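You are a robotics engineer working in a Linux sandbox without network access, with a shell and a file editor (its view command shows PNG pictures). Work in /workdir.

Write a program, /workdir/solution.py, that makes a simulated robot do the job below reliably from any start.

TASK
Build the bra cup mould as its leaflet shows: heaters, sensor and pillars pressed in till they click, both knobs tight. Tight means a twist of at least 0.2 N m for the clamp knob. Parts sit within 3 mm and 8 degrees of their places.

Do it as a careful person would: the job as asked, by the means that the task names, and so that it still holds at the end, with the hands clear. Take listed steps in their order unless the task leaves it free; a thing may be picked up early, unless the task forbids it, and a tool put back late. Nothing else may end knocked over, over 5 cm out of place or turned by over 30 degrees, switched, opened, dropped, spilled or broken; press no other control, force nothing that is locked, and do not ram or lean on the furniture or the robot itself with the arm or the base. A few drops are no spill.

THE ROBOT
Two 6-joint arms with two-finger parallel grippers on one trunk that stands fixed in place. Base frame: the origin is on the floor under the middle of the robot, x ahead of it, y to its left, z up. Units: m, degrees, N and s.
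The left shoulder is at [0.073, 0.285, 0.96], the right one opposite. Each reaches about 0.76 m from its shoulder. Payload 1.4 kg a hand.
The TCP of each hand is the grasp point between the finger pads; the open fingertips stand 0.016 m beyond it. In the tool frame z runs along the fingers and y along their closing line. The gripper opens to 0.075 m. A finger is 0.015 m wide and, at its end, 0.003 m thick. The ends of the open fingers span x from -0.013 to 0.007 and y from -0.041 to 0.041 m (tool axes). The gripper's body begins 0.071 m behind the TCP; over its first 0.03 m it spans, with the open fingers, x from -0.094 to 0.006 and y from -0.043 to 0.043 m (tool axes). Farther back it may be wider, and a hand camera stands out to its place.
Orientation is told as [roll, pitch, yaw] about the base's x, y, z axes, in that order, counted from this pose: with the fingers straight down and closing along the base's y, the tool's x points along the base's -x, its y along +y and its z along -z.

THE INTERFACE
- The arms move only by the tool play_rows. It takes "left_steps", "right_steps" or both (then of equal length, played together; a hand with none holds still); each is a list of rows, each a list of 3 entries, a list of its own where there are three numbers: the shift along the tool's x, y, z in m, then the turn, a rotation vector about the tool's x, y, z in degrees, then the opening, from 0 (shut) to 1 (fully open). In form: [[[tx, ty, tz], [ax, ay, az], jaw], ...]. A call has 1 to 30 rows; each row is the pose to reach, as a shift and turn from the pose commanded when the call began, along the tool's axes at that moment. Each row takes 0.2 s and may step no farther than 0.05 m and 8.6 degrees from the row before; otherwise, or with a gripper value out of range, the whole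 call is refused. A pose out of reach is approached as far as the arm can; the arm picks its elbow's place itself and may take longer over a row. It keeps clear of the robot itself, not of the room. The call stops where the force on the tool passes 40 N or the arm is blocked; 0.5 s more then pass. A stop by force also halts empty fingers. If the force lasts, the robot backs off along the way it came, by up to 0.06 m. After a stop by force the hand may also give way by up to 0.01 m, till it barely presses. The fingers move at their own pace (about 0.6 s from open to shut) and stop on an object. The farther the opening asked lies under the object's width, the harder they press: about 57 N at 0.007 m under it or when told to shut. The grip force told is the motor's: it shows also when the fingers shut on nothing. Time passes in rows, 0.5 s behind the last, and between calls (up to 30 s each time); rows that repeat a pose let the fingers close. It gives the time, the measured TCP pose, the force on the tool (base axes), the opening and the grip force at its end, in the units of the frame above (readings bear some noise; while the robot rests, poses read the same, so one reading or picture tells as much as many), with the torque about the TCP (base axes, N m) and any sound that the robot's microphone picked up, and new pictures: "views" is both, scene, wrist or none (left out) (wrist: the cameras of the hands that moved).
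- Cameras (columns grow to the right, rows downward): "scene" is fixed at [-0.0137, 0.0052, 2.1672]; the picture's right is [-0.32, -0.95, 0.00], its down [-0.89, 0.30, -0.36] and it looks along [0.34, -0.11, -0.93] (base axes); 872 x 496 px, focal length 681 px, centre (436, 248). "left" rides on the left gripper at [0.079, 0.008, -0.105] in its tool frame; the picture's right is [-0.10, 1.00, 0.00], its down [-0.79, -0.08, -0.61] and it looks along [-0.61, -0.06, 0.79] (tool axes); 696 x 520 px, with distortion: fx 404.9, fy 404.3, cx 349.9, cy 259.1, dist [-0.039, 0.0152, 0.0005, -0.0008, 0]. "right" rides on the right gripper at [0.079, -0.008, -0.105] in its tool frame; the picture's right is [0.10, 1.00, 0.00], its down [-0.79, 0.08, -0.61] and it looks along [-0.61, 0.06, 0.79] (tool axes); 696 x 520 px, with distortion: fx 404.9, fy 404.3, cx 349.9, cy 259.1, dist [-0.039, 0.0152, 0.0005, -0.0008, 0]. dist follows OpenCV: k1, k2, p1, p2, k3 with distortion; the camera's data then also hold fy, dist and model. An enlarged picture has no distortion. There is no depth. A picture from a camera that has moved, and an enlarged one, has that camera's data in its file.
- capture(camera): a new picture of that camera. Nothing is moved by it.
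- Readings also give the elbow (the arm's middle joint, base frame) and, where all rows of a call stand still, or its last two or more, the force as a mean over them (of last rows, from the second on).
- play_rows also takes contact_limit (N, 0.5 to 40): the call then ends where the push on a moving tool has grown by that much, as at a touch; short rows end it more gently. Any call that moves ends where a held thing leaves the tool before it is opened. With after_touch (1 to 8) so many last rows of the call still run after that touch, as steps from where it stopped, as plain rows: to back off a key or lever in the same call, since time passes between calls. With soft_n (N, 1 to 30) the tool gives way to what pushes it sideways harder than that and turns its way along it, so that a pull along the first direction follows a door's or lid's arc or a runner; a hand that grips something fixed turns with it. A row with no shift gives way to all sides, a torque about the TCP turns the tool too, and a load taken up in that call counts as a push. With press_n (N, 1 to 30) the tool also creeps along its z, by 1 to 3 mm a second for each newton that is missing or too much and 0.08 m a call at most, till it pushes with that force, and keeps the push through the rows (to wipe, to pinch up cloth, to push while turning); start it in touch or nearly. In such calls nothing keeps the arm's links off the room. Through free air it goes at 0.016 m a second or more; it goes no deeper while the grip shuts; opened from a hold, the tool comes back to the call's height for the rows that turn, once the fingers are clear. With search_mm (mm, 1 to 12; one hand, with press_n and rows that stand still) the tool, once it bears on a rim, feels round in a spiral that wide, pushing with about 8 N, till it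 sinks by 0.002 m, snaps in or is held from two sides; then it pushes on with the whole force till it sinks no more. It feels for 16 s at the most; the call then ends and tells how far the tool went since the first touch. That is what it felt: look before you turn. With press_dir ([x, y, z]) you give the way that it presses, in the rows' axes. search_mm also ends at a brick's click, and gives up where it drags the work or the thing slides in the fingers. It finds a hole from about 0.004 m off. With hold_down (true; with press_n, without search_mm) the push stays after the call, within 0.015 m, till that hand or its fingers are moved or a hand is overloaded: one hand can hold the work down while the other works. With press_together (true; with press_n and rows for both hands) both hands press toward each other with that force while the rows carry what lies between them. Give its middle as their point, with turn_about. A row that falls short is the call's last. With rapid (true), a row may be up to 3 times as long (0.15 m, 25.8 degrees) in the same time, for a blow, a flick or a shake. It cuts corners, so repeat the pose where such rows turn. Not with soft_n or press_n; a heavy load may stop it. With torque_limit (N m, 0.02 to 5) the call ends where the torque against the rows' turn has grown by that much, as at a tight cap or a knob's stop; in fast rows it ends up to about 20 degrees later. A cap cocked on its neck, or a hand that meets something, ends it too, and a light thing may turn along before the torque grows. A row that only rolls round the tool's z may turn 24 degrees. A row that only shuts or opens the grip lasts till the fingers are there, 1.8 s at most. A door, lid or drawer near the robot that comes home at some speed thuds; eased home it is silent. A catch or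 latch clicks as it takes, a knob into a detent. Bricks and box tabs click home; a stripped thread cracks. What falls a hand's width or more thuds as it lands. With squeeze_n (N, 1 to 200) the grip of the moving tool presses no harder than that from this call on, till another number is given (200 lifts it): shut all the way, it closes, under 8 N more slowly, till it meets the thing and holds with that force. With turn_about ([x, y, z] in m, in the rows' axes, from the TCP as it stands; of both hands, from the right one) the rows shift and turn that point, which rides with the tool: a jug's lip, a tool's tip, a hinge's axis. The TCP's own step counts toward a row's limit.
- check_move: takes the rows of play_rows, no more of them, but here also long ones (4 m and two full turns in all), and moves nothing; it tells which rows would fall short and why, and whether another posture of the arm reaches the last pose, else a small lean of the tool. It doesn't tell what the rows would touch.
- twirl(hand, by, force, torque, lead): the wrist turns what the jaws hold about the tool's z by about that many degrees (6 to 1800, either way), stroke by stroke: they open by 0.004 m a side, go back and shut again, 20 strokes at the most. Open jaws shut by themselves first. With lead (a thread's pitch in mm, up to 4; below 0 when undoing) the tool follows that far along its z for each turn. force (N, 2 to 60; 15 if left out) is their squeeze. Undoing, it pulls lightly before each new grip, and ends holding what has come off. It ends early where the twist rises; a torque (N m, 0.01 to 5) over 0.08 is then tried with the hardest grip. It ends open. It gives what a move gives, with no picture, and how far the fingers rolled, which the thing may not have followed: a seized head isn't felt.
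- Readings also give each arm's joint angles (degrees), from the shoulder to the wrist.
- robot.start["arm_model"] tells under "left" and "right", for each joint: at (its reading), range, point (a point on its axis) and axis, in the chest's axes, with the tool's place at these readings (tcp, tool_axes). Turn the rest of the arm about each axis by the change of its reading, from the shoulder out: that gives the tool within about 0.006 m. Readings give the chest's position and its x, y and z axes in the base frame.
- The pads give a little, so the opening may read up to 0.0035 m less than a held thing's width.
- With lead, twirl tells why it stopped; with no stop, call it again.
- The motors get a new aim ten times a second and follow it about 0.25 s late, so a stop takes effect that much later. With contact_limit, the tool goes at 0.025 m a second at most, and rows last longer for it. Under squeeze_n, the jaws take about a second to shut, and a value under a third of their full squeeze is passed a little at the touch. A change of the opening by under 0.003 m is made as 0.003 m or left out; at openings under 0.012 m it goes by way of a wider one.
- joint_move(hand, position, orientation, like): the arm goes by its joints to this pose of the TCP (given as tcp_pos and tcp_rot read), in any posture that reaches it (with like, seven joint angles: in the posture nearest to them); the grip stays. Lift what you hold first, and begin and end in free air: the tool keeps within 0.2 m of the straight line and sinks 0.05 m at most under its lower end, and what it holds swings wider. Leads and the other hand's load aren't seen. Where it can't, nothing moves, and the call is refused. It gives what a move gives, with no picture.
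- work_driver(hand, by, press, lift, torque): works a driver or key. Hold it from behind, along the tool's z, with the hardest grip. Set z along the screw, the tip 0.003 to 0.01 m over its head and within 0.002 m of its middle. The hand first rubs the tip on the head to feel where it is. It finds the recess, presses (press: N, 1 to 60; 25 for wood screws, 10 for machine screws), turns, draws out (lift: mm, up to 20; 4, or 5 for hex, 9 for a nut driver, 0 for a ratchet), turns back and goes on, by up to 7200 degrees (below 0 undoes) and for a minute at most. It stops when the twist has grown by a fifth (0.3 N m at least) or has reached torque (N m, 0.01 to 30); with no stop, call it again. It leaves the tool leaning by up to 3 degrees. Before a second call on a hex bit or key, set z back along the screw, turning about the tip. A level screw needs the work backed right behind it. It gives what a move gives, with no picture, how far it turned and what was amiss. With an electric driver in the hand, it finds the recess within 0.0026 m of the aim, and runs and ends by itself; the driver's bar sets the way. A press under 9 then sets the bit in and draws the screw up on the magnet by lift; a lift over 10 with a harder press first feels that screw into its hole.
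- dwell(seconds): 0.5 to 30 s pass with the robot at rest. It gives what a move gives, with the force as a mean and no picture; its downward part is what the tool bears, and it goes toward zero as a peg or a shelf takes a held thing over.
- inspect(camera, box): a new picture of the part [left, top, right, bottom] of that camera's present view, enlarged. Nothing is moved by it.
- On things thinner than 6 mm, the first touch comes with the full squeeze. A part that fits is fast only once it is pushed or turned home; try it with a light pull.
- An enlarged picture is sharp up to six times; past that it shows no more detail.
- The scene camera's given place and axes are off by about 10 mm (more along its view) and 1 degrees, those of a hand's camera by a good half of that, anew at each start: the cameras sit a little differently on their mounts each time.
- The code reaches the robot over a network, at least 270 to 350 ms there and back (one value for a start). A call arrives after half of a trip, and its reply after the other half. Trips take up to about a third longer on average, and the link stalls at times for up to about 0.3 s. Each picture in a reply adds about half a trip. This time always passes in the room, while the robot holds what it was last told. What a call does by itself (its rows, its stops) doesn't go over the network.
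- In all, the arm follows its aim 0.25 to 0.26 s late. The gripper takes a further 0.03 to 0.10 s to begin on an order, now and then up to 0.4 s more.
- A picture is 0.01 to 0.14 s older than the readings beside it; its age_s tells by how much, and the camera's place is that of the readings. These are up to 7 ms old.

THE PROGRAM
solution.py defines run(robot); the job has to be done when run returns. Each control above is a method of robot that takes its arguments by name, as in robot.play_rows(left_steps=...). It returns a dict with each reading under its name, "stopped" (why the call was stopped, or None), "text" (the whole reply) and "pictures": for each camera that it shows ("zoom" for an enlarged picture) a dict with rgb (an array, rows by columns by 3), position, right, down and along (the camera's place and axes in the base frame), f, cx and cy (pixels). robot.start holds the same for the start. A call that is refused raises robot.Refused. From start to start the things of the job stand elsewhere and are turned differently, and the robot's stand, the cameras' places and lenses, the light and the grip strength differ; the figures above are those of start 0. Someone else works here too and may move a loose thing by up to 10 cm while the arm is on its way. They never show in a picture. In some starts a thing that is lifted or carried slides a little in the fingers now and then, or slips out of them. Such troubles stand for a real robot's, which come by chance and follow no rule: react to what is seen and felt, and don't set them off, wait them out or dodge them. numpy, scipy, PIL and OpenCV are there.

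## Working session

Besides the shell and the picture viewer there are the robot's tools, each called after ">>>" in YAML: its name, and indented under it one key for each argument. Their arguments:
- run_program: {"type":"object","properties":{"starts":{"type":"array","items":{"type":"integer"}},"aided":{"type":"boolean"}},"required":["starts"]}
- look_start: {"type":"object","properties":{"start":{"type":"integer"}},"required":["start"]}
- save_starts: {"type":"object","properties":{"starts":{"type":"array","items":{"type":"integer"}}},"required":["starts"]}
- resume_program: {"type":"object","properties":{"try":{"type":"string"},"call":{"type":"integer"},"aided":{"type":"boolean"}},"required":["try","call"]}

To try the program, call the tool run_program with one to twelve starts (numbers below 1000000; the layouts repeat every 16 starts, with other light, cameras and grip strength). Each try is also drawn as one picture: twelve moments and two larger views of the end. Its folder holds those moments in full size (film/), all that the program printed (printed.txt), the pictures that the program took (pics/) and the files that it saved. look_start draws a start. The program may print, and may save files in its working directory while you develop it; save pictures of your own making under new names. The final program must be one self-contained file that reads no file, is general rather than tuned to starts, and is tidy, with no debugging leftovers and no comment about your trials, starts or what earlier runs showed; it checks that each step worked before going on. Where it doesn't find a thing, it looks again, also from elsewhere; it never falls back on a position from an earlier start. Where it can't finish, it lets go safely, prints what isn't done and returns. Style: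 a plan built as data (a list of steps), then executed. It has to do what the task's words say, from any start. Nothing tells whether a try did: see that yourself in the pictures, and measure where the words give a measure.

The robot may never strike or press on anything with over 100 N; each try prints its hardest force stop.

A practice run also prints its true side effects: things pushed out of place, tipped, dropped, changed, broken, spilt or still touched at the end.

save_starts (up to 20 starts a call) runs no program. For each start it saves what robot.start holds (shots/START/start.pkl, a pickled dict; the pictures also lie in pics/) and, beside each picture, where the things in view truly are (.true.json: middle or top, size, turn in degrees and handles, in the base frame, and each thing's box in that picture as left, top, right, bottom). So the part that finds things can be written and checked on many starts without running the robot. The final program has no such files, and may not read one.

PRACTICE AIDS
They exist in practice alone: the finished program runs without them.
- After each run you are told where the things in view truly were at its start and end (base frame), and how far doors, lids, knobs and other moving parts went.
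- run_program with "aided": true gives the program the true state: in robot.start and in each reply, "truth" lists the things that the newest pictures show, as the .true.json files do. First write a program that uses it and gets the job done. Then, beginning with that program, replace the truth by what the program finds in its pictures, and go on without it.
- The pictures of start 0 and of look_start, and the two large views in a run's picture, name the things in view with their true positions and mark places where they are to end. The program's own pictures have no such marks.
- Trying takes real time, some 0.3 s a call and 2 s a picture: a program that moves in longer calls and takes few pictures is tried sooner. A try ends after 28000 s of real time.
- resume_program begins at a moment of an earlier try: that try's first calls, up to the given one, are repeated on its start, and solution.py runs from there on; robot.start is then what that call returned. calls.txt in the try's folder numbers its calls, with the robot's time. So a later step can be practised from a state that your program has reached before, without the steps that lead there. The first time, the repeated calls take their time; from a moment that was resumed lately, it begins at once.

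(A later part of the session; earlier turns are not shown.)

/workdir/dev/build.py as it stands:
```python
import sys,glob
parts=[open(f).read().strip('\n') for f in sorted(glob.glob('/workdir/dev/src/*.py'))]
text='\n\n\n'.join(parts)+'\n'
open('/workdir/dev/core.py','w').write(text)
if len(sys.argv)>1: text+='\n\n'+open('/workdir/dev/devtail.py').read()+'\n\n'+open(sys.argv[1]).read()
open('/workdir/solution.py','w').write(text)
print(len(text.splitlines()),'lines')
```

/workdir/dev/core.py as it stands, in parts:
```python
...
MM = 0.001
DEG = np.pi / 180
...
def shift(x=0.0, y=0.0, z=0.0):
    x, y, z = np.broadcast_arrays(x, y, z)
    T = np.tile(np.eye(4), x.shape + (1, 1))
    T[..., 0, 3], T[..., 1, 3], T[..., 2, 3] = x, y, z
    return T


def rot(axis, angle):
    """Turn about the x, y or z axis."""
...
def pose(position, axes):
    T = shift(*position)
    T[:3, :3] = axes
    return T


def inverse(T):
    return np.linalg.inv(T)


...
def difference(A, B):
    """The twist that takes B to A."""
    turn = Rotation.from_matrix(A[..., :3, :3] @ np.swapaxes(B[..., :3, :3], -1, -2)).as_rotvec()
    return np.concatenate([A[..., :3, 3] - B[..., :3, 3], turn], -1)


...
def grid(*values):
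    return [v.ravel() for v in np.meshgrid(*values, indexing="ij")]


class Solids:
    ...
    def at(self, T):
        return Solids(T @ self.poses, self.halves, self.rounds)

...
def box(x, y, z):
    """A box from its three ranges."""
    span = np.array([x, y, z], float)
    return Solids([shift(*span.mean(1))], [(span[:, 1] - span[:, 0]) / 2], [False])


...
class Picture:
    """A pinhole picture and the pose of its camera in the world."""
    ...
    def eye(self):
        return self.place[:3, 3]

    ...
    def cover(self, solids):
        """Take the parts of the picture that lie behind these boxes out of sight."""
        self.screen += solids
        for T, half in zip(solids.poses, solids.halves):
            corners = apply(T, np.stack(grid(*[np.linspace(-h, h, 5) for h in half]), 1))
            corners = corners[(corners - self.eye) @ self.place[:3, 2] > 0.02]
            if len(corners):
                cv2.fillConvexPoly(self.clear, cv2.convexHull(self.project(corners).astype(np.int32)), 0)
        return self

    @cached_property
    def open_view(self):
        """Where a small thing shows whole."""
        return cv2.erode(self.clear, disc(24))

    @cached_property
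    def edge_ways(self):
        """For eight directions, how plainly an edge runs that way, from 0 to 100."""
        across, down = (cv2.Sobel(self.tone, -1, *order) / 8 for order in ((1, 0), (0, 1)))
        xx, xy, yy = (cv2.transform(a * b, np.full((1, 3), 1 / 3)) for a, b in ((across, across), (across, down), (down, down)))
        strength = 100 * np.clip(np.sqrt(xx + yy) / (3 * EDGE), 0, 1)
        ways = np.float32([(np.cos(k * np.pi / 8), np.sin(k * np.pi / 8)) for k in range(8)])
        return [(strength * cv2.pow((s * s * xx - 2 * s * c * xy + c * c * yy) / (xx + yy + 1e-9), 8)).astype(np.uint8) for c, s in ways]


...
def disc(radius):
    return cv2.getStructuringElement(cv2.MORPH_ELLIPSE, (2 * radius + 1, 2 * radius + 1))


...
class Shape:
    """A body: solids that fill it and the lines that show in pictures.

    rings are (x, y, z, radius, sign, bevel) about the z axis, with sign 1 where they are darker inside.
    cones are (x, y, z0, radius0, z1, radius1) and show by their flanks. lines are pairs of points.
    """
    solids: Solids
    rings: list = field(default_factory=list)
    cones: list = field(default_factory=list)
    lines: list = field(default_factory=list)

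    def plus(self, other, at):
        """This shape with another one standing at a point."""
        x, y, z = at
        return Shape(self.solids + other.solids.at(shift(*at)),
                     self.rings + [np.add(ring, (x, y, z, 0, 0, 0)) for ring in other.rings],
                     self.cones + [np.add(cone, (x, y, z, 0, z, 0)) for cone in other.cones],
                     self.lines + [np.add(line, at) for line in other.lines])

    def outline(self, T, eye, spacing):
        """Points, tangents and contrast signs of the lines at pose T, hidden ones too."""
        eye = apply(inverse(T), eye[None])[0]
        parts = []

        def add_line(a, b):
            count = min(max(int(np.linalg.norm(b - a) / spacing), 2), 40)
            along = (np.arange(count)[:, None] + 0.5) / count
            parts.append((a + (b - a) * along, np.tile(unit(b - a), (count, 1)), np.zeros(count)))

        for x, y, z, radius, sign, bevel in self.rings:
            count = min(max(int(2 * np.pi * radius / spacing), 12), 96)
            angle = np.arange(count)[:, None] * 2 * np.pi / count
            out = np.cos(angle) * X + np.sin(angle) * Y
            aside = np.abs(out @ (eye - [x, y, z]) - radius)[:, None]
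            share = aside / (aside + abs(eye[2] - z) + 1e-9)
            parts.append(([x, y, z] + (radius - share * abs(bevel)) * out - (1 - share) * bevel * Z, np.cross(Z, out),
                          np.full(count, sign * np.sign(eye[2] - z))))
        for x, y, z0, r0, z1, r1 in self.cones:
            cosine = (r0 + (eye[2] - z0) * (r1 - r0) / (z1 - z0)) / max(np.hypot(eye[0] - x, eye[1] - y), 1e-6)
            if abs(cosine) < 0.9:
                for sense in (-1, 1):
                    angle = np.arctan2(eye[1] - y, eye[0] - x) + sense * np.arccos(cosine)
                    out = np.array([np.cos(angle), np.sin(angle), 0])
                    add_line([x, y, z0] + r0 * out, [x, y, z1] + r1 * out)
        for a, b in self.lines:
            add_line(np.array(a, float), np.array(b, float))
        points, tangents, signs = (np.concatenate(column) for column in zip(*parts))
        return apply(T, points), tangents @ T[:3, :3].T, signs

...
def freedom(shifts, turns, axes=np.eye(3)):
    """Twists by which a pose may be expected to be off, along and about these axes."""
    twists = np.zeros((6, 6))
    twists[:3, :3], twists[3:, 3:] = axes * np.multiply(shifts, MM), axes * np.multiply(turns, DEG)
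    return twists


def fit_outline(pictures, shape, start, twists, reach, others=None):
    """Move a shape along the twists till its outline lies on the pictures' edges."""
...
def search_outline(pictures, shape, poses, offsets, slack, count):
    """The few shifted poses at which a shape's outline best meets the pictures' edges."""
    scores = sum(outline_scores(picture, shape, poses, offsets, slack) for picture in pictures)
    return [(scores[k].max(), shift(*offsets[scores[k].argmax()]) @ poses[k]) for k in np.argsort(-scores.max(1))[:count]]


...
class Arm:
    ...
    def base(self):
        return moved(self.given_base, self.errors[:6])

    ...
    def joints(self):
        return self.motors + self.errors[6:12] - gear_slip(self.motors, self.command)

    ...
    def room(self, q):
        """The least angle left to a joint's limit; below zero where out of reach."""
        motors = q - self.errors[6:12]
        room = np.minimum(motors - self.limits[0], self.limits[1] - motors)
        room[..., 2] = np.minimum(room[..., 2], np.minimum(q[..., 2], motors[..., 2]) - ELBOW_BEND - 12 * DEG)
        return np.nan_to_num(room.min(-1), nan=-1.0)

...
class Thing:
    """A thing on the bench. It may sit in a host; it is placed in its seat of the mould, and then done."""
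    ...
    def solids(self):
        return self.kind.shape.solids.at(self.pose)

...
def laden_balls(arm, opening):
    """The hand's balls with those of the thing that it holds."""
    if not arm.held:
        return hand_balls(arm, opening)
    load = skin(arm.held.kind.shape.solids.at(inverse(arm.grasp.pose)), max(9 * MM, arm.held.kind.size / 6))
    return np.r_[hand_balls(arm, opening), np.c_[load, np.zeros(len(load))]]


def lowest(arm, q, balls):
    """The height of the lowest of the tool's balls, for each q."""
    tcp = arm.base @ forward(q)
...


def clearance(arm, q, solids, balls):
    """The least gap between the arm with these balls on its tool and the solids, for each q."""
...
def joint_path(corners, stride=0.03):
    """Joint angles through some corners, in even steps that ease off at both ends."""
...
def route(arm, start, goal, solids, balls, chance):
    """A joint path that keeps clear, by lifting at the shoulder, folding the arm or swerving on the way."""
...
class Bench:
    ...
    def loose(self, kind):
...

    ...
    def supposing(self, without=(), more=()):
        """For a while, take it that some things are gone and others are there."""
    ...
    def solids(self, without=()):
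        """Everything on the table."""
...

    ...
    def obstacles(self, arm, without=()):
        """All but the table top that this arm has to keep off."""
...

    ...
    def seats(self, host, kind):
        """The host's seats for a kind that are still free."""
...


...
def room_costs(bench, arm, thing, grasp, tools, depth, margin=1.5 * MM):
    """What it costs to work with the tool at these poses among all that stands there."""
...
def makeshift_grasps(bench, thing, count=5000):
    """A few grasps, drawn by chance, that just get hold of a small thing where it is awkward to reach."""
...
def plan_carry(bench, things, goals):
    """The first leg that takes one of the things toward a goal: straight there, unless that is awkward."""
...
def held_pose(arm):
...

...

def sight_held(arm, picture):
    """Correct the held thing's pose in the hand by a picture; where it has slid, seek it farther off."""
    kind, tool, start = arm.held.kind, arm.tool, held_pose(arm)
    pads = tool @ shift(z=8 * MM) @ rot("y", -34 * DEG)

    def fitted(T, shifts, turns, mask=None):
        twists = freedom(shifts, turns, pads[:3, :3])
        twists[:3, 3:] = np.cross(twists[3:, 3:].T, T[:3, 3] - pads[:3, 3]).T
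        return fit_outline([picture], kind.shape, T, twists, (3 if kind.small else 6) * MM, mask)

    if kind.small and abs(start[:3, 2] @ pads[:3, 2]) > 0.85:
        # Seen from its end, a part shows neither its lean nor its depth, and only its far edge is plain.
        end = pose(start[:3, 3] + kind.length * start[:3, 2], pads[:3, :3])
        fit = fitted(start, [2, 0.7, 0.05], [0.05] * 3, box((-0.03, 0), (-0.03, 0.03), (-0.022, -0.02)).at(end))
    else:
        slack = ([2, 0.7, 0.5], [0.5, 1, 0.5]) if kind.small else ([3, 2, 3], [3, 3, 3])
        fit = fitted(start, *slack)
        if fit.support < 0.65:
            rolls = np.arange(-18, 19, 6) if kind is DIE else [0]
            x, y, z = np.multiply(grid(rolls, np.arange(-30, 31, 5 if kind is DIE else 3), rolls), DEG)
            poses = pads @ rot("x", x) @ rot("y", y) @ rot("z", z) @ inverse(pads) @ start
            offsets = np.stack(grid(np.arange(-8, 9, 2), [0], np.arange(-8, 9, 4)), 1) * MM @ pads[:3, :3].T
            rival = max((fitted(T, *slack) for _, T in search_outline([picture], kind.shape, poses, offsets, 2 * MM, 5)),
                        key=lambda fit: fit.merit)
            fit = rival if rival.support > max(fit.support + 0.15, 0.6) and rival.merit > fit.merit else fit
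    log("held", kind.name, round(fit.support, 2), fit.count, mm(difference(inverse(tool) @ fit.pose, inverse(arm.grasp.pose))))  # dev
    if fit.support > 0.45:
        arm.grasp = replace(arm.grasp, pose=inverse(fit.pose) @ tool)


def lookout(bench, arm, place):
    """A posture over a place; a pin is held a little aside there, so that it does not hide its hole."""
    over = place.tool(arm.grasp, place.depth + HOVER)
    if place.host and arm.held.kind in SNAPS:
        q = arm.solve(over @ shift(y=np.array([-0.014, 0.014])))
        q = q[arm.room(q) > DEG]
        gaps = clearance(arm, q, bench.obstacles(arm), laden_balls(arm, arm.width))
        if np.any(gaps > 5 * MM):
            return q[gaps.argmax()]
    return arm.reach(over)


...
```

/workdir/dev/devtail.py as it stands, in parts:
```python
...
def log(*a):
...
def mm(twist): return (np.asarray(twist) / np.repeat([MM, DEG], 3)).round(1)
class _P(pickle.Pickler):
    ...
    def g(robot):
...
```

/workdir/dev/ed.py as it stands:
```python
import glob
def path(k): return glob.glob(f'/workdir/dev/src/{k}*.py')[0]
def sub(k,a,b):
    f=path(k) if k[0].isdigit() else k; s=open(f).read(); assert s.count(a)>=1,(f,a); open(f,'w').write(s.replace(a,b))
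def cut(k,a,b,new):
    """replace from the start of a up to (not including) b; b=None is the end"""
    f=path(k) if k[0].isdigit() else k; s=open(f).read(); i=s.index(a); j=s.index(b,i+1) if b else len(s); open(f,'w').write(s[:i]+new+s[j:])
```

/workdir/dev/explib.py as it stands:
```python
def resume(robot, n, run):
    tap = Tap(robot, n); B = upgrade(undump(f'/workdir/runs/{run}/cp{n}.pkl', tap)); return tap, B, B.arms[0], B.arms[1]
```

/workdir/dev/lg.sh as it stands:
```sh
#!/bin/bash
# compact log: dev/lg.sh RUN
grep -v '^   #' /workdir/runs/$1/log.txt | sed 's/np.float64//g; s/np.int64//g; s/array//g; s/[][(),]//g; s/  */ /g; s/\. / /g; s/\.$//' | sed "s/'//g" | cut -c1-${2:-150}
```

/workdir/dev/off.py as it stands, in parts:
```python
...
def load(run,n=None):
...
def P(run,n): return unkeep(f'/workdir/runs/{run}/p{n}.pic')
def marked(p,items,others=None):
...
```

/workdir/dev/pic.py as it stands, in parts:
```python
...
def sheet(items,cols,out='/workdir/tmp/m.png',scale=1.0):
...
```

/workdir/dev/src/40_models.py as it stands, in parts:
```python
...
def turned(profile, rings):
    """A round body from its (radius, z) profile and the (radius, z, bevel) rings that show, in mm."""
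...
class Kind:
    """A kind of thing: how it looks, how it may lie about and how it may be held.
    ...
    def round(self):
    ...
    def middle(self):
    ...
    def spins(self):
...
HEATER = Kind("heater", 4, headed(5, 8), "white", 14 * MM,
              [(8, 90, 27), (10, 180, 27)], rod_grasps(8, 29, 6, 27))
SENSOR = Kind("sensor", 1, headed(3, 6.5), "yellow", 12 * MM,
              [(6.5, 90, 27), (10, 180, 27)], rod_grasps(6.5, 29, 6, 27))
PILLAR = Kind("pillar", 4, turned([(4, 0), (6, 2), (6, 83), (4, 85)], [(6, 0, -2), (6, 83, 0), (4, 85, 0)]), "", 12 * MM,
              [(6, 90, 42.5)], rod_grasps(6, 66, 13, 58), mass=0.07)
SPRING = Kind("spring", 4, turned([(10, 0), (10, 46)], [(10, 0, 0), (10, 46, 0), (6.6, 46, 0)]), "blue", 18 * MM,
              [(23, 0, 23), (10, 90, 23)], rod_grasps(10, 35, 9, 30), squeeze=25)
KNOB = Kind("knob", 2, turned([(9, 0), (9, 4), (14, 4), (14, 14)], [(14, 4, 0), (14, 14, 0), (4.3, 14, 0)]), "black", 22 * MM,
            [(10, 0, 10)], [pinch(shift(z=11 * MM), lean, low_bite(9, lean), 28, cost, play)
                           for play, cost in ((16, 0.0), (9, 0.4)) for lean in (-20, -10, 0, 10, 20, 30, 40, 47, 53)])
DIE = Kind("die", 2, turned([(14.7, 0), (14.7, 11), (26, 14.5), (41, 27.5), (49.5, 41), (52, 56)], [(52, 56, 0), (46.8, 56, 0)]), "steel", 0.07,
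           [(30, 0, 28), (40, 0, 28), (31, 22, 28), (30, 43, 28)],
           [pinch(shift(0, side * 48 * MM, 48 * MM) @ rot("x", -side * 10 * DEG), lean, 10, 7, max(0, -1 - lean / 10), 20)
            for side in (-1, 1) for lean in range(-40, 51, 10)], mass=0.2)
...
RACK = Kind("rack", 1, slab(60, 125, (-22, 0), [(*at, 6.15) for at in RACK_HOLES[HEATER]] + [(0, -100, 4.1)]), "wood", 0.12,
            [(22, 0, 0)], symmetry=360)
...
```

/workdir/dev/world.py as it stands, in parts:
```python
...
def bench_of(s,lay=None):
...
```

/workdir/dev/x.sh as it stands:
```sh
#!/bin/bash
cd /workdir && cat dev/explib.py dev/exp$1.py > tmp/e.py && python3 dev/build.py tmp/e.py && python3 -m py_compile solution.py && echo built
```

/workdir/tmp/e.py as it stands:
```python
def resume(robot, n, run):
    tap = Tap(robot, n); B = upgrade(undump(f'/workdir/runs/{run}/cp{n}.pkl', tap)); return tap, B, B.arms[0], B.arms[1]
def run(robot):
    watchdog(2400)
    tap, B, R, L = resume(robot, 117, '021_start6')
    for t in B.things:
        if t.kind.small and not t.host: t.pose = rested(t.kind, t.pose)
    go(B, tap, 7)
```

View /workdir/tmp/m.png

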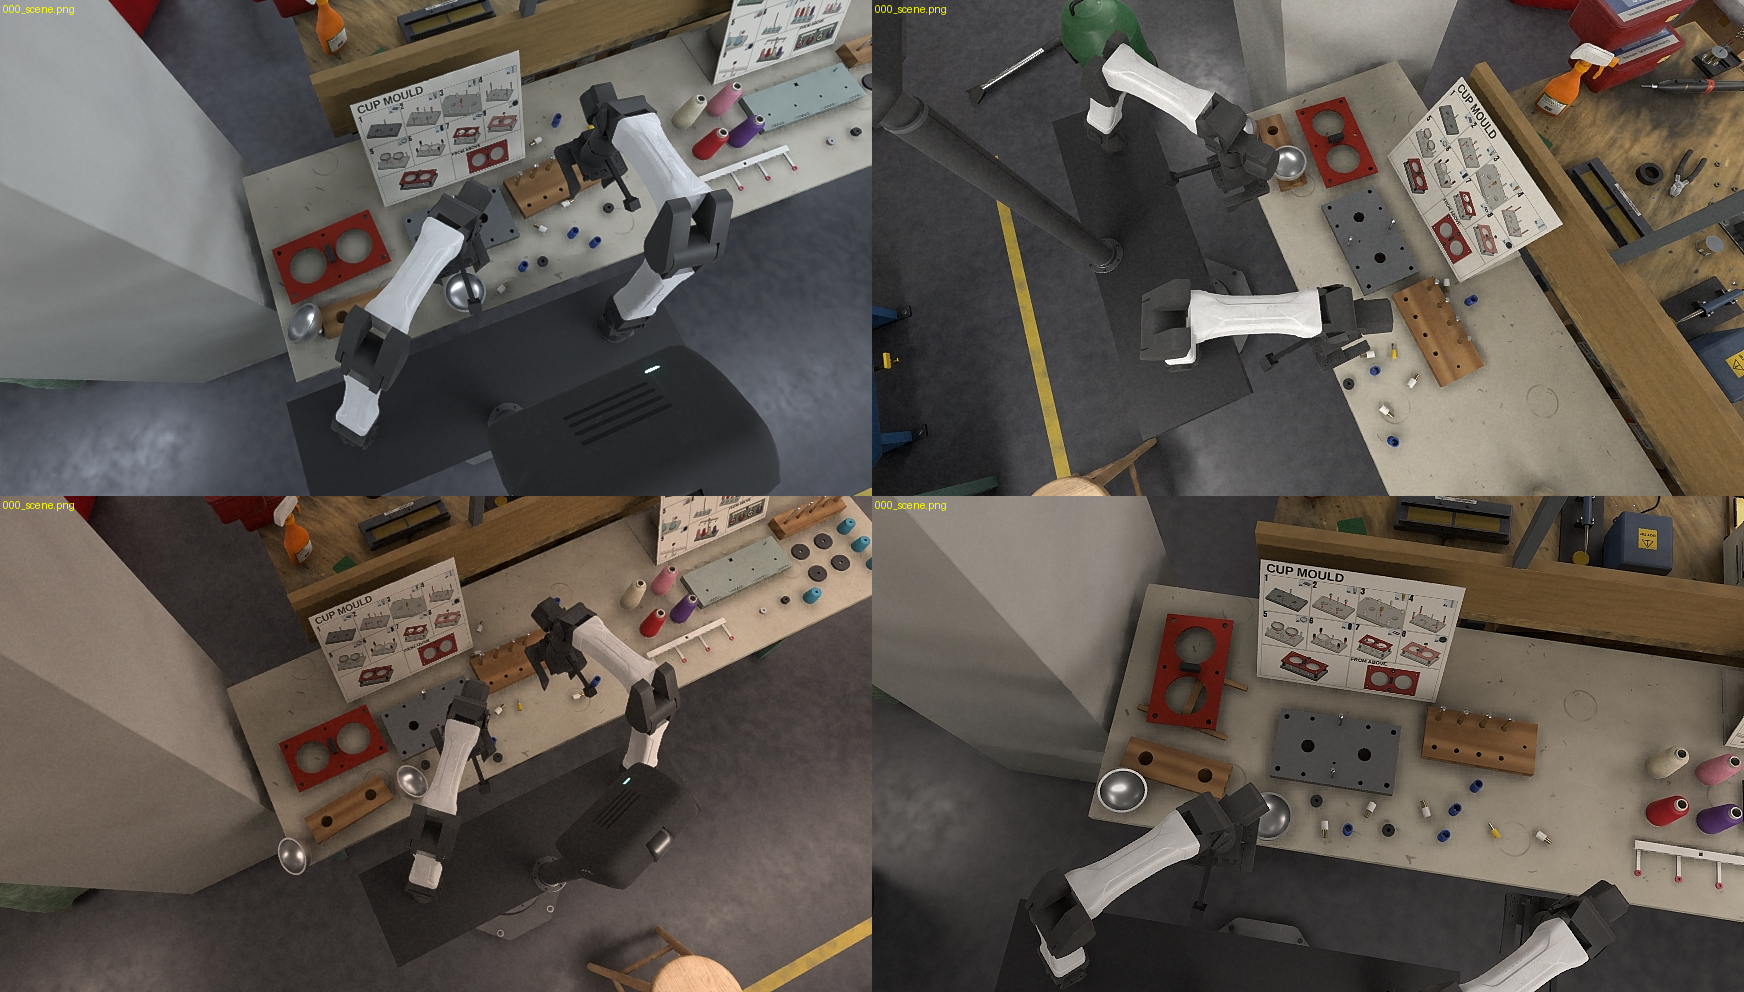

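```bash
cd /workdir && cat > tmp/a.py <<'EOF'
import sys; sys.path[:0]=['/workdir/dev']
from world import *
def legs(B,t,goals):
    leg=plan_carry(B,[t],goals); return f'{leg.cost:.1f}' if leg else 'X'
for s in map(int,sys.argv[1:]):
    B=bench_of(s); t0=time.time()
    for t in [t for t in B.things if t.kind in (HEATER,SENSOR,SPRING,KNOB)]:
        r=min(np.linalg.norm(t.middle[:2]-a.base[:2,3]) for a in B.arms)
        def can():
            gs=[g for g in t.kind.grasps]
            firm=min(room_costs(B,a,t,g,t.pose@t.kind.spins@g.pose,0.0).min() for a in B.arms for g in gs)
            if np.isfinite(firm): return f'F{firm:.1f}'
            m=makeshift_grasps(B,t); return f'm{len(m)}' if m else 'X'
        a=can()
        if a[0]=='F': continue
        line=f'{s} {t.kind.name} {(t.middle[:2]/MM).round()} r{r:.2f} now {a}'
        with B.supposing(B.loose(PILLAR)): line+=' nopillars '+can()
        with B.supposing([x for x in B.things if x.kind.small and x is not t]): line+=' nosmall '+can()
        with B.supposing([x for x in B.things if (x.kind.small or x.kind is RACK) and x is not t]): line+=' norack '+can()
        with B.supposing([x for x in B.things if x is not t]): line+=' nothing '+can()
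        print(line,flush=True)
EOF
(python3 tmp/a.py 0 1 2 3 4 5 6 7 > tmp/o1.txt &  python3 tmp/a.py 8 9 10 11 12 13 14 15 > tmp/o2.txt; wait); cat tmp/o1.txt tmp/o2.txt
```

```text
0 heater [ 739. -458.] r0.70 now X nopillars X nosmall X norack m7 nothing m4
0 heater [ 684. -606.] r0.70 now X nopillars m1 nosmall X norack m12 nothing m12
0 sensor [ 703. -482.] r0.67 now X nopillars m3 nosmall m6 norack m12 nothing m12
1 heater [ 584. -455.] r0.55 now m12 nopillars m12 nosmall m12 norack m12 nothing m12
3 heater [ 734. -450.] r0.69 now X nopillars X nosmall X norack m12 nothing m12
3 heater [ 680. -334.] r0.62 now m12 nopillars m12 nosmall m12 norack m12 nothing m12
5 spring [ 597. -678.] r0.66 now m12 nopillars m12 nosmall m12 norack F0.5 nothing F0.5
6 heater [ 649. -294.] r0.59 now m12 nopillars m12 nosmall m12 norack m12 nothing m12
6 sensor [ 582. -289.] r0.52 now m12 nopillars F0.1 nosmall F0.1 norack F0.1 nothing F0.1
7 heater [ 548. -152.] r0.51 now m12 nopillars F1.7 nosmall F1.7 norack F1.7 nothing F0.1
7 sensor [ 594. -482.] r0.56 now m12 nopillars F0.3 nosmall F0.3 norack F0.2 nothing F0.2
8 heater [ 691. -188.] r0.64 now m6 nopillars m12 nosmall m12 norack m12 nothing m12
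8 heater [ 628. -140.] r0.59 now X nopillars m12 nosmall m12 norack F0.7 nothing F0.7
9 spring [ 749. -448.] r0.70 now X nopillars m12 nosmall m12 norack F0.8 nothing F0.8
9 heater [ 722. -381.] r0.67 now X nopillars X nosmall X norack m12 nothing m12
10 heater [ 402. -377.] r0.35 now m12 nopillars m10 nosmall m9 norack F0.0 nothing F0.0
10 heater [ 614. -379.] r0.56 now m1 nopillars m12 nosmall m12 norack F0.6 nothing F0.6
11 heater [ 500. -422.] r0.46 now m12 nopillars m12 nosmall m12 norack F0.1 nothing F0.1
11 heater [ 653. -202.] r0.60 now m3 nopillars m12 nosmall m12 norack F0.6 nothing F0.6
12 knob [ 657. -436.] r0.61 now X nopillars F0.4 nosmall F0.4 norack F0.3 nothing F0.3
12 heater [ 727. -396.] r0.67 now X nopillars X nosmall m2 norack m12 nothing m12
13 sensor [ 672. -409.] r0.62 now m11 nopillars m12 nosmall m12 norack m12 nothing m12
14 spring [ 760. -319.] r0.70 now X nopillars m12 nosmall m12 norack F0.7 nothing F0.7
15 heater [552. -59.] r0.55 now m12 nopillars m12 nosmall m12 norack m12 nothing F0.4
15 heater [ 614. -439.] r0.57 now m12 nopillars m12 nosmall m12 norack m12 nothing m12
15 sensor [ 501. -136.] r0.47 now X nopillars X nosmall X norack m2 nothing F0.1
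```

```bash
cd /workdir && cat > tmp/a.py <<'EOF'
import sys; sys.path[:0]=['/workdir/dev']
from off import *
B=load('045_start6','end239.pkl'); arm=B.arms[1]; t=arm.held
balls=laden_balls(arm,arm.width); S=B.obstacles(arm)
print('start',arm.joints/DEG,'gap',clearance(arm,arm.joints[None],S,balls),'low',lowest(arm,arm.joints,balls),'room',arm.room(arm.joints)/DEG)
seat=B.seats(B.mould,DIE)[0]
costs=room_costs(B,arm,t,arm.grasp,seat.pose@DIE.spins@arm.grasp.pose,seat.depth,0.0); print(costs)
place=replace(seat,pose=seat.pose@DIE.spins[costs.argmin()]); q=lookout(B,arm,place)
print('goal',q/DEG,'gap',clearance(arm,q[None],S,balls),'low',lowest(arm,q,balls),'room',arm.room(q)/DEG)
for k in range(5):
    p=route(arm,arm.joints,q,S,balls,np.random.default_rng(k)); print(None if p is None else (len(p),clearance(arm,p,S,balls).min()))
p=joint_path(np.array([arm.joints,arm.joints-[0,20*DEG,0,0,0,0],q-[0,20*DEG,0,0,0,0],q]),0.03); print((clearance(arm,p,S,balls)/MM).round(),(lowest(arm,p,balls)/MM).round())
EOF
python3 tmp/a.py
```

```text
start [ 26.61   7.32 130.06  47.33   8.42  98.9 ] gap [0.01] low 0.7783190089844422 room 17.999099511251657
[ inf  inf  inf  inf  inf  inf  inf  inf  inf  inf  inf  inf  inf  inf  inf 2.18  inf  inf  inf  inf  inf  inf  inf  inf]
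goal [-61.13  62.13  54.58  63.53 -30.98  71.24] gap [0.02] low 0.7834738532863692 room 23.455442861779925
None
None
(60, np.float64(0.011648252536275407))
(58, np.float64(0.011648522372189298))
None
[ 12.  12.  12.  14.  15.  15.  13.  14.   2. -10. -15. -14.  -7.   1.  10.  19.  30.  30.  30.  30.  30.  30.  30.  30.  30.  30.  30.  30.  30.  30.  30.  30.  30.  30.  30.  30.  30.  30.  30.
  30.  30.  30.  30.  30.  30.  30.  30.  30.  30.  30.  30.  30.  21.] [791. 804. 818. 832. 845. 860. 874. 882. 885. 888. 892. 895. 898. 902. 905. 908. 911. 915. 918. 921. 924. 927. 929. 932. 935. 937. 940. 942. 945. 947. 949. 950. 952. 954. 955. 957. 958. 959. 960.
 961. 962. 962. 963. 963. 964. 955. 929. 904. 879. 855. 831. 807. 783.]
```

```bash
cd /workdir && dev/lg.sh 044_start6 90 | sed -n '1,175p' | grep -v '^plan\|^CHECK' | sed 's/peck /p/; s/ drift / d/' | tr '\n' '|' | fold -w 4000
```

```text
STEP fit heater 1 of 4 117 0|recheck heater 0.67 0.64 98 1.4 -0.3 -0.9 0 0 0.1|recheck heater 0.37 0.56 85 0 0.9 -1.1 -0.4 -0.1 0.4|seize heater left miss 1.8 0.1 0.3 0.1 0.2 -0.1 tilt 25|held heater 0.6 16 0.2 0.3 0.1 -0 0 0 |put heater height -1.0 heard |recheck heater 0.74 0.74 91 -3.2 1.9 -0.5 0.2 0.1 0.3|recheck heater 0.57 0.52 51 -0.4 0.4 0.2 0 0 -0 |seize heater left miss 2.3 -2.8 -0.2 0.2 0.2 0.5 tilt 53|held heater 1.0 15 1.1 0.2 0.8 0 -0 0 |host plate 0.93 306 -1.5 -1.7 -0.1 0 -0 -0.1|p0 0.8 0 -5 d0 0|p0 1.3 1.8 -10.8 d0 0|press 12 None 507.1 32.2 787.4|press 18 None 507.1 30.7 786.4|press 23 snap None 507.8 33 782.5|put heater height 0.5 heard snap|STEP fit heater 2 of 4 162 6|recheck heater 0.79 0.79 143 0.7 1.5 -1.3 0.2 -0.1 1.2|recheck heater 0.74 0.78 153 -0.2 1 -3 0.3 -0.2 -0.2|seize heater right miss 0.4 0.4 0.9 0 0.2 -0.1 tilt 25|held heater 0.76 150 2.3 -0 1.6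 -0 0 -0 |put heater height -0.3 heard |recheck heater 0.89 0.89 104 -8.2 4.2 -0.3 0 0 0.3|recheck heater 0.84 0.79 102 -0.2 0.4 -1.2 -0 -0 0.1|seize heater right miss 1.1 -0.8 0.3 0.4 0.3 -0.1 tilt 34|held heater 0.8 91 -0.9 -0 0.3 -0 -1.2 0 |host plate 0.86 453 2.4 1.2 -0.2 0.1 -0.1 0.1|p0 0.7 -0.5 -0.6 d0 0|p1 -0.3 0.3 1 d0.4 -0.2|p2 -1.1 0.3 -4.4 d0.2 -0.1|p2 -0.2 -0 -5.7 d0.2 -0.1|p3 -1 -0.1 -4.2 d0.1 -0.1|p3 0 -0.5 -4.7 d0.1 -0.1|p4 -0.1 0.6 3 d-0.2 -0.3|p5 0.6 -2 -4.4 d0 -0.3|p5 0.6 -1.4 -5.4 d0 -0.3|p6 -0 3.8 3 d0.3 -0.5|held heater 0.84 91 -0.2 -0.1 -0.3 0 0.1 -0 |host plate 0.88 441 -2.5 -0.3 1.5 -0.2 0.6 0.1|p7 -1.8 0.6 -1.1 d-0.1 1 |p8 3.3 -2 -4.8 d-0.4 1.4|p8 3.3 -2.2 -5.9 d-0.4 1.4|p9 -0.4 4.5 2.8 d0.7 0.6|p10 -1.4 -2.6 0.2 d0.7 2.2|p11 1.5 -3.7 0.2 d0.4 1.6|p12 -1.8 -0.1 0.2 d0.3 -0.6|p13 1 -1.2 -0.2 d0.3 -0.9|p14 1.7 2.4 -0.2 d0.4 -0.7|held heater 0.9 89 -0.1 0.1 -0.6 -0 0.6 0 |host plate 0.85 455 1.4 0.8 -1.8 0.1 -0.4 -0.1|p15 -2.3 -2.3 0.8 d0.9 -0.4|p16 0.3 2.4 -5.5 d0.8 -1 |p16 -0.1 2.2 -6.1 d0.8 -1 |p17 -0.2 1.1 2.9 d-0.4 0.3|p18 -0.2 -2.3 -0.3 d0.2 -0.2|p19 1.4 2.5 0.4 d0.2 -0.1|p20 -6 2.2 -0.4 d-0.1 0.3|p21 0.2 -1.5 0.3 d-1.7 1.4|p22 -1.2 4.5 -5.6 d-2.6 1.7|p22 -0.1 2.4 -6.3 d-2.6 1.7|held heater 0.78 91 0.1 0 -0.3 -0.1 0.5 0.1|host plate 0.86 444 0.1 -0.7 0.3 -0 0.1 -0.1|p23 1.2 -5.1 0.4 d-2.6 1.3|TROUBLE 283 fit heater 2 of 4 : the heater does not find its seat @ fit_part>place_next>ca|held heater 0.88 92 0.1 0 -0.2 0 0.2 -0 |held heater 0.93 94 0.2 -0 -0.2 -0 0.2 0 |put heater height 1.8 heard |recheck heater 0.75 0.74 106 -0 2.7 0.4 -0 0.2 0.1|recheck heater 0.62 0.79 105 -0.2 0.1 0.6 0 -0.2 0.4|seize heater right miss -0.5 -1.7 -1.8 0.5 0.1 0.1 tilt 34|held heater 0.83 93 -0.7 0.1 -0.8 0 -0 -0 |host plate 0.86 440 0.2 -0.3 -0.1 -0 -0.1 0 |p0 -0.7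 1.8 0.4 d0 0|p1 0.7 -1.4 -0.3 d-0.4 0.9|p2 1.9 0.5 0.4 d-0 0.2|p3 -2.2 0.6 -0.3 d1 0.4|p4 -0.8 0.8 0 d-0.5 0.7|p5 -0 -0.9 -0.2 d-0.6 0.9|p6 2.8 0.5 0 d-0.7 0.9|held heater 0.85 96 0.2 0 -0.5 -0.1 0.5 0.1|host plate 0.85 456 0.3 1 -0.4 0 -0.1 0.1|p7 -0.3 0.7 0.5 d0.4 0.7|p8 1.2 -0.7 -0.4 d0.9 1.2|p9 -0.6 -1.2 0.1 d0.9 1.2|p10 -2.2 -0.7 0.5 d0.8 -0.1|p11 4 0.7 0 d0 0.3|p12 -4.7 0.5 0.4 d1.3 0.3|p13 -2.3 -2.8 -0.2 d-0.2 0.2|p14 3.4 2.3 0.4 d-1.8 -0.3|held heater 0.84 100 0.3 0 -0.7 -0 0.8 0.1|host plate 0.86 443 0.3 -0.3 1 0 -0 -0 |p15 -0.9 -1.6 -0.4 d-0.4 -0.1|p16 4.7 -0.5 0.3 d0.1 -0.4|p17 -0.3 1.8 0.4 d1.3 -0.4|p18 -2.8 -2.5 -0.4 d1.8 -0.5|p19 2.1 2.3 0 d0.6 -0.5|p20 -3.9 -1 0.3 d0.6 -0.2|p21 -0.7 1.8 -6 d0.1 -0.8|p21 -1.1 0.8 -8.8 d0.1 -0.8|press 12 None 507.1 -110.9 784.2|press 18 None 507.8 -110.4 782.9|press 23 None 507.8 -112.6 780.2|press 27 snap None 507 -111 777.9|put heater height -0.3 heard snap|STEP fit heater 3 of 4 391 15|recheck heater 0.86 0.83 119 -1.7 -1.4 -1 -0 -0 4.7|recheck heater 0.81 0.74 150 0 0.1 -0.7 -0.1 -0.1 0.3|seize heater right miss 1.8 -2.3 -0.4 0.7 0.2 -0.3 tilt 0|held heater 0.72 150 0.3 -0.1 1.3 0 -0.1 -0.1|put heater height -0.9 heard |recheck heater 0.22 0.21 119 -21.9 34.5 -0.2 -0 0 -99.7|TROUBLE 417 fit heater 3 of 4 : the heater is not where it 
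was @ fit_part>place_next>carry|recheck heater 0.7 0.69 103 -0 -0.3 -0.7 0.1 -0 -0.1|recheck heater 0.71 0.73 53 -0.1 0.2 -0.2 -0.4 0 -0.1|seize heater left miss 1 -0.4 -0.9 0 -0.2 -0.1 tilt 53|held heater 1.0 17 0.7 0.1 0.5 0 -0 0 |host plate 0.83 351 -2.1 -0.7 -0.7 0.2 -0 -0.1|p0 -2.7 1 0.2 d0 0|p1 3.9 -1.6 0.4 d-1.4 0.5|p2 -2.1 -0.7 -0.1 d0.6 -0.3|p3 2.2 -1.1 -0.3 d-0.5 -0.6|p4 -0.7 1.6 0.1 d0.2 -1.1|p5 1.9 -1.7 -0.2 d0.2 -0.6|p6 -0.7 1.8 -0.3 d1.1 -1 |held heater 1.0 17 0.1 0 0 0 0 0 |host plate 0.8 359 0.2 0.4 1.1 -0.1 0.1 0.2|p7 -1.7 0.8 -0.6 d0.5 -0.5|p8 1.2 -1.4 -0.2 d0.2 -0 |p9 -3.3 0.7 -0.2 d0.3 -0.4|p10 1.2 0 -5.6 d-1.2 -0.7|p10 0.2 -0.9 -11.2 d-1.2 -0.7|press 12 None 377.3 32.6 787 |press 18 None 377 32.8 785.2|press 23 snap None 375.5 31.8 781.6|put heater height -0.9 heard snap|STEP fit heater 4 of 4 479 19|recheck heater 0.98 0.98 98 1.9 2 -0.5 -0.2 -0 -2.5|recheck heater 0.7 0.97 101 0.5 -1 -1 -0.5 -0 -0.2|seize heater right miss 0.3 0.4 -0.1 0.2 -0.1 -0.1 tilt 26|put heater height 2.6 heard |recheck heater 0.79 0.78 103 0.5 0.9 0.3 -0 0.2 0.7|recheck heater 0.69 0.55 49 -0.3 0.1 0.7 -0 0.3 0.1|seize heater right miss 1.8 0.4 -0.2 -0.2 0.1 -0.2 tilt 53|held heater 1.0 13 -0.3 0.1 -0.2 -0 0 0 |host plate 0.86 413 2.3 0.4 -0.5 -0 -0.1 0 |p0 0.2 0.3 -5.7 d0 0|p0 -0.3 0.7 -8.5 d0 0|press 12 None 376.4 -110.2 786.6|press 18 None 376 -109 785.3|press 23 None 375.3 -108 784.6|press 27 snap None 375.3 -108 781 |put heater height -0.4 heard snap|
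```

```bash
cd /workdir && cp -r dev/src tmp/src_c8a && cat > tmp/e1.py <<'EOF'
import sys; sys.path[:0]=['/workdir/dev']
from ed import *
# --- spring silhouettes
sub('20','''    @cached_property
    def edge_ways(self):''','''    @cached_property
    def blueness(self):
        """How blue each pixel is, from 0 to 1, with the gaps in a coil closed."""
        excess = self.tone[..., 2] - self.tone[..., 0]
        return cv2.morphologyEx(np.clip((excess - np.median(excess) - 0.25) / 0.3, 0, 1), cv2.MORPH_CLOSE, disc(9))

    def blue_things(self):
        """This picture with nothing in it but the shadows of its blue things."""
        grey = (220 - 150 * self.blueness).astype(np.uint8)
        return Picture(np.dstack([grey] * 3), self.f, self.centre, self.place).cover(self.screen)

    @cached_property
    def edge_ways(self):''')
sub('20','''    cones are (x, y, z0, radius0, z1, radius1) and show by their flanks. lines are pairs of points.
''','''    cones are (x, y, z0, radius0, z1, radius1) and show by their flanks. lines are pairs of points.
    Of a shadow only the outer edge shows.
''')
sub('20','''    lines: list = field(default_factory=list)

''','''    lines: list = field(default_factory=list)
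    shadow: bool = False

''')
sub('20','''            out = np.cos(angle) * X + np.sin(angle) * Y
            aside =''','''            out = np.cos(angle) * X + np.sin(angle) * Y
            if self.shadow:
                out = out[(out @ (eye - [x, y, z]) > radius) != ((eye[2] > z) == (z > 0))]
            aside =''')
sub('20','np.full(count, sign * np.sign(eye[2] - z))','np.full(len(out), sign * np.sign(eye[2] - z))')
sub('40','''KNOB = Kind(''','''SPRING_SHADOW = replace(turned([(10, 0), (10, 46)], [(10, 0, 0), (10, 46, 0)]), shadow=True)
KNOB = Kind(''')
sub('80','''    pads = tool @ shift(z=8 * MM) @ rot("y", -34 * DEG)
''','''    shape, picture = (SPRING_SHADOW, picture.blue_things()) if kind is SPRING else (kind.shape, picture)
    pads = tool @ shift(z=8 * MM) @ rot("y", -34 * DEG)
''')
sub('80','fit_outline([picture], kind.shape, T, twists, (3','fit_outline([picture], shape, T, twists, (3')
sub('80','search_outline([picture], kind.shape, poses, offsets, 2 * MM, 5)','search_outline([picture], shape, poses, offsets, 2 * MM, 5)')
sub('80','''    if kind.small and abs(start''','''    if kind.small and kind is not SPRING and abs(start''')
EOF
python3 tmp/e1.py; dev/x.sh 19; cat > tmp/a.py <<'EOF'
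import sys; sys.path[:0]=['/workdir/dev']
from off import *
solution.log=print
B=load('045_start6',278); ims=[]
for n,side,gi in ((289,1,3),(389,0,4),(411,0,4),(436,0,4),(462,0,4),(488,0,3),(515,0,1),(540,0,1)):
    p=P('045_start6',n); a=B.arms[side]
    class A: pass
    arm=A(); arm.tool=p.place@inverse(a.mount); arm.held=Thing(SPRING,np.eye(4)); arm.grasp=SPRING.grasps[gi]
    sight_held(arm,p); q=p.blue_things()
    im=marked(q,[(SPRING_SHADOW,held_pose(arm))]); ims.append((str(n),np.hstack([im[60:320,260:440],marked(p,[(SPRING_SHADOW,held_pose(arm))])[60:320,260:440]])))
sheet(ims,4,scale=1.3)
EOF
python3 tmp/a.py
```

```text
2301 lines
built
held spring 0.72 78 [-0.6  0.1  0.3 -0.1 -0.6  0. ]
held spring 0.81 84 [-3.3  0.5  8.1 -0.2 -0.5  0.1]
held spring 0.59 97 [ 3.4  0.4  2.  -0.2  0.4  0.1]
held spring 0.71 99 [ -4.2  -0.    2.8   0.3 -16.2  -0.1]
held spring 0.63 92 [-2.8  0.3  9.   0.1 -9.4 -0. ]
held spring 0.71 80 [ 0.6  0.4  1.1 -0.2 -0.4  0.1]
held spring 0.88 45 [-1.8  0.3 -0.4 -0.2 -2.7 -0.1]
held spring 0.89 35 [-2.3 -0.1 -0.4  0.2 -3.2  0.1]
```

View /workdir/tmp/m.png

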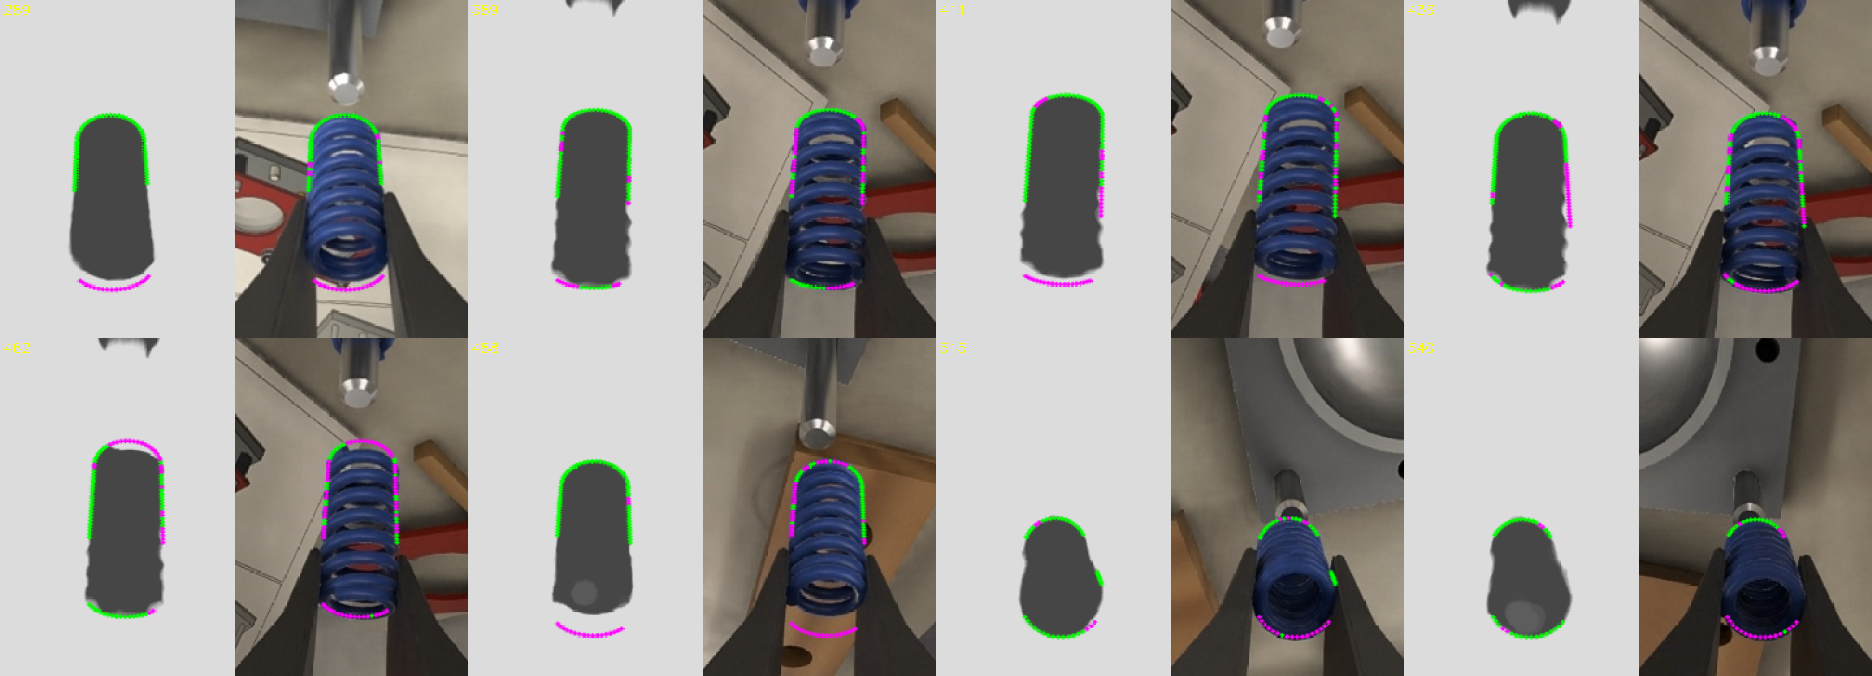

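```bash
cd /workdir && cat > tmp/e1.py <<'EOF'
import sys; sys.path[:0]=['/workdir/dev']
from ed import *
sub('40','turned([(10, 0), (10, 46)], [(10, 0, 0), (10, 46, 0)]), shadow=True)','turned([(10, 1), (10, 44)], [(10, 1, 0), (10, 44, 0)]), shadow=True)')
sub('20','((eye[2] > z) == (z > 0))]','((eye[2] > z) == (z > self.solids.poses[0, 2, 3]))]')
cut('80','def sight_held','def lookout','''def sight_held(arm, picture):
    """Correct the held thing's pose in the hand by a picture; where it has slid, seek it farther off."""
    kind, tool, start = arm.held.kind, arm.tool, held_pose(arm)
    shape, picture = (SPRING_SHADOW, picture.blue_things()) if kind is SPRING else (kind.shape, picture)
    pads = tool @ shift(z=8 * MM) @ rot("y", -34 * DEG)
    slack, mask = ([2, 0.7, 0.5], [0.5, 1, 0.5]) if kind.small else ([3, 2, 3], [3, 3, 3]), None
    leans, depths, rolls = np.arange(-30, 31, 5 if kind is DIE else 3), np.arange(-8, 9, 4), np.arange(-18, 19, 6) if kind is DIE else [0]
    end_on = kind.small and abs(start[:3, 2] @ pads[:3, 2]) > 0.85
    if end_on or kind is SPRING:
        # A coil, or a part seen from its end, shows neither its lean nor its depth.
        slack, leans, depths = ([2, 0.7, 0.05], [0.05] * 3), [0], [0]
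    if end_on and kind is not SPRING:
        mask = box((-0.03, 0), (-0.03, 0.03), (-0.022, -0.02)).at(pose(start[:3, 3] + kind.length * start[:3, 2], pads[:3, :3]))

    def fitted(T):
        twists = freedom(*slack, pads[:3, :3])
        twists[:3, 3:] = np.cross(twists[3:, 3:].T, T[:3, 3] - pads[:3, 3]).T
        return fit_outline([picture], shape, T, twists, (3 if kind.small else 6) * MM, mask)

    fit = fitted(start)
    if fit.support < 0.65:
        x, y, z = np.multiply(grid(rolls, leans, rolls), DEG)
        poses = pads @ rot("x", x) @ rot("y", y) @ rot("z", z) @ inverse(pads) @ start
        offsets = np.stack(grid(np.arange(-8, 9, 2), [0], depths), 1) * MM @ pads[:3, :3].T
        rival = max((fitted(T) for _, T in search_outline([picture], shape, poses, offsets, 2 * MM, 5)), key=lambda fit: fit.merit)
        fit = rival if rival.support > max(fit.support + 0.15, 0.6) and rival.merit > fit.merit else fit
    log("held", kind.name, round(fit.support, 2), fit.count, mm(difference(inverse(tool) @ fit.pose, inverse(arm.grasp.pose))))  # dev
    if fit.support > 0.45:
        arm.grasp = replace(arm.grasp, pose=inverse(fit.pose) @ tool)


''')
EOF
python3 tmp/e1.py; dev/x.sh 19; python3 tmp/a.py
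```

```text
2301 lines
built
held spring 0.77 78 [ 0.3  0.   0.2 -0.  -0.   0. ]
held spring 0.52 86 [ 0.5  0.1  0.3  0.  -0.  -0. ]
held spring 0.69 99 [ 3.9  0.4  2.6 -0.   0.   0. ]
held spring 0.45 86 [-0.2  0.1 -0.1  0.  -0.  -0. ]
held spring 0.45 86 [ 0.4 -0.2  0.2 -0.   0.   0. ]
held spring 0.57 81 [ 1.4  0.4  1.  -0.  -0.   0. ]
held spring 0.47 61 [-0.6 -0.3 -0.4  0.  -0.   0. ]
held spring 0.57 46 [-1.6 -0.3 -1.1  0.  -0.   0. ]
```

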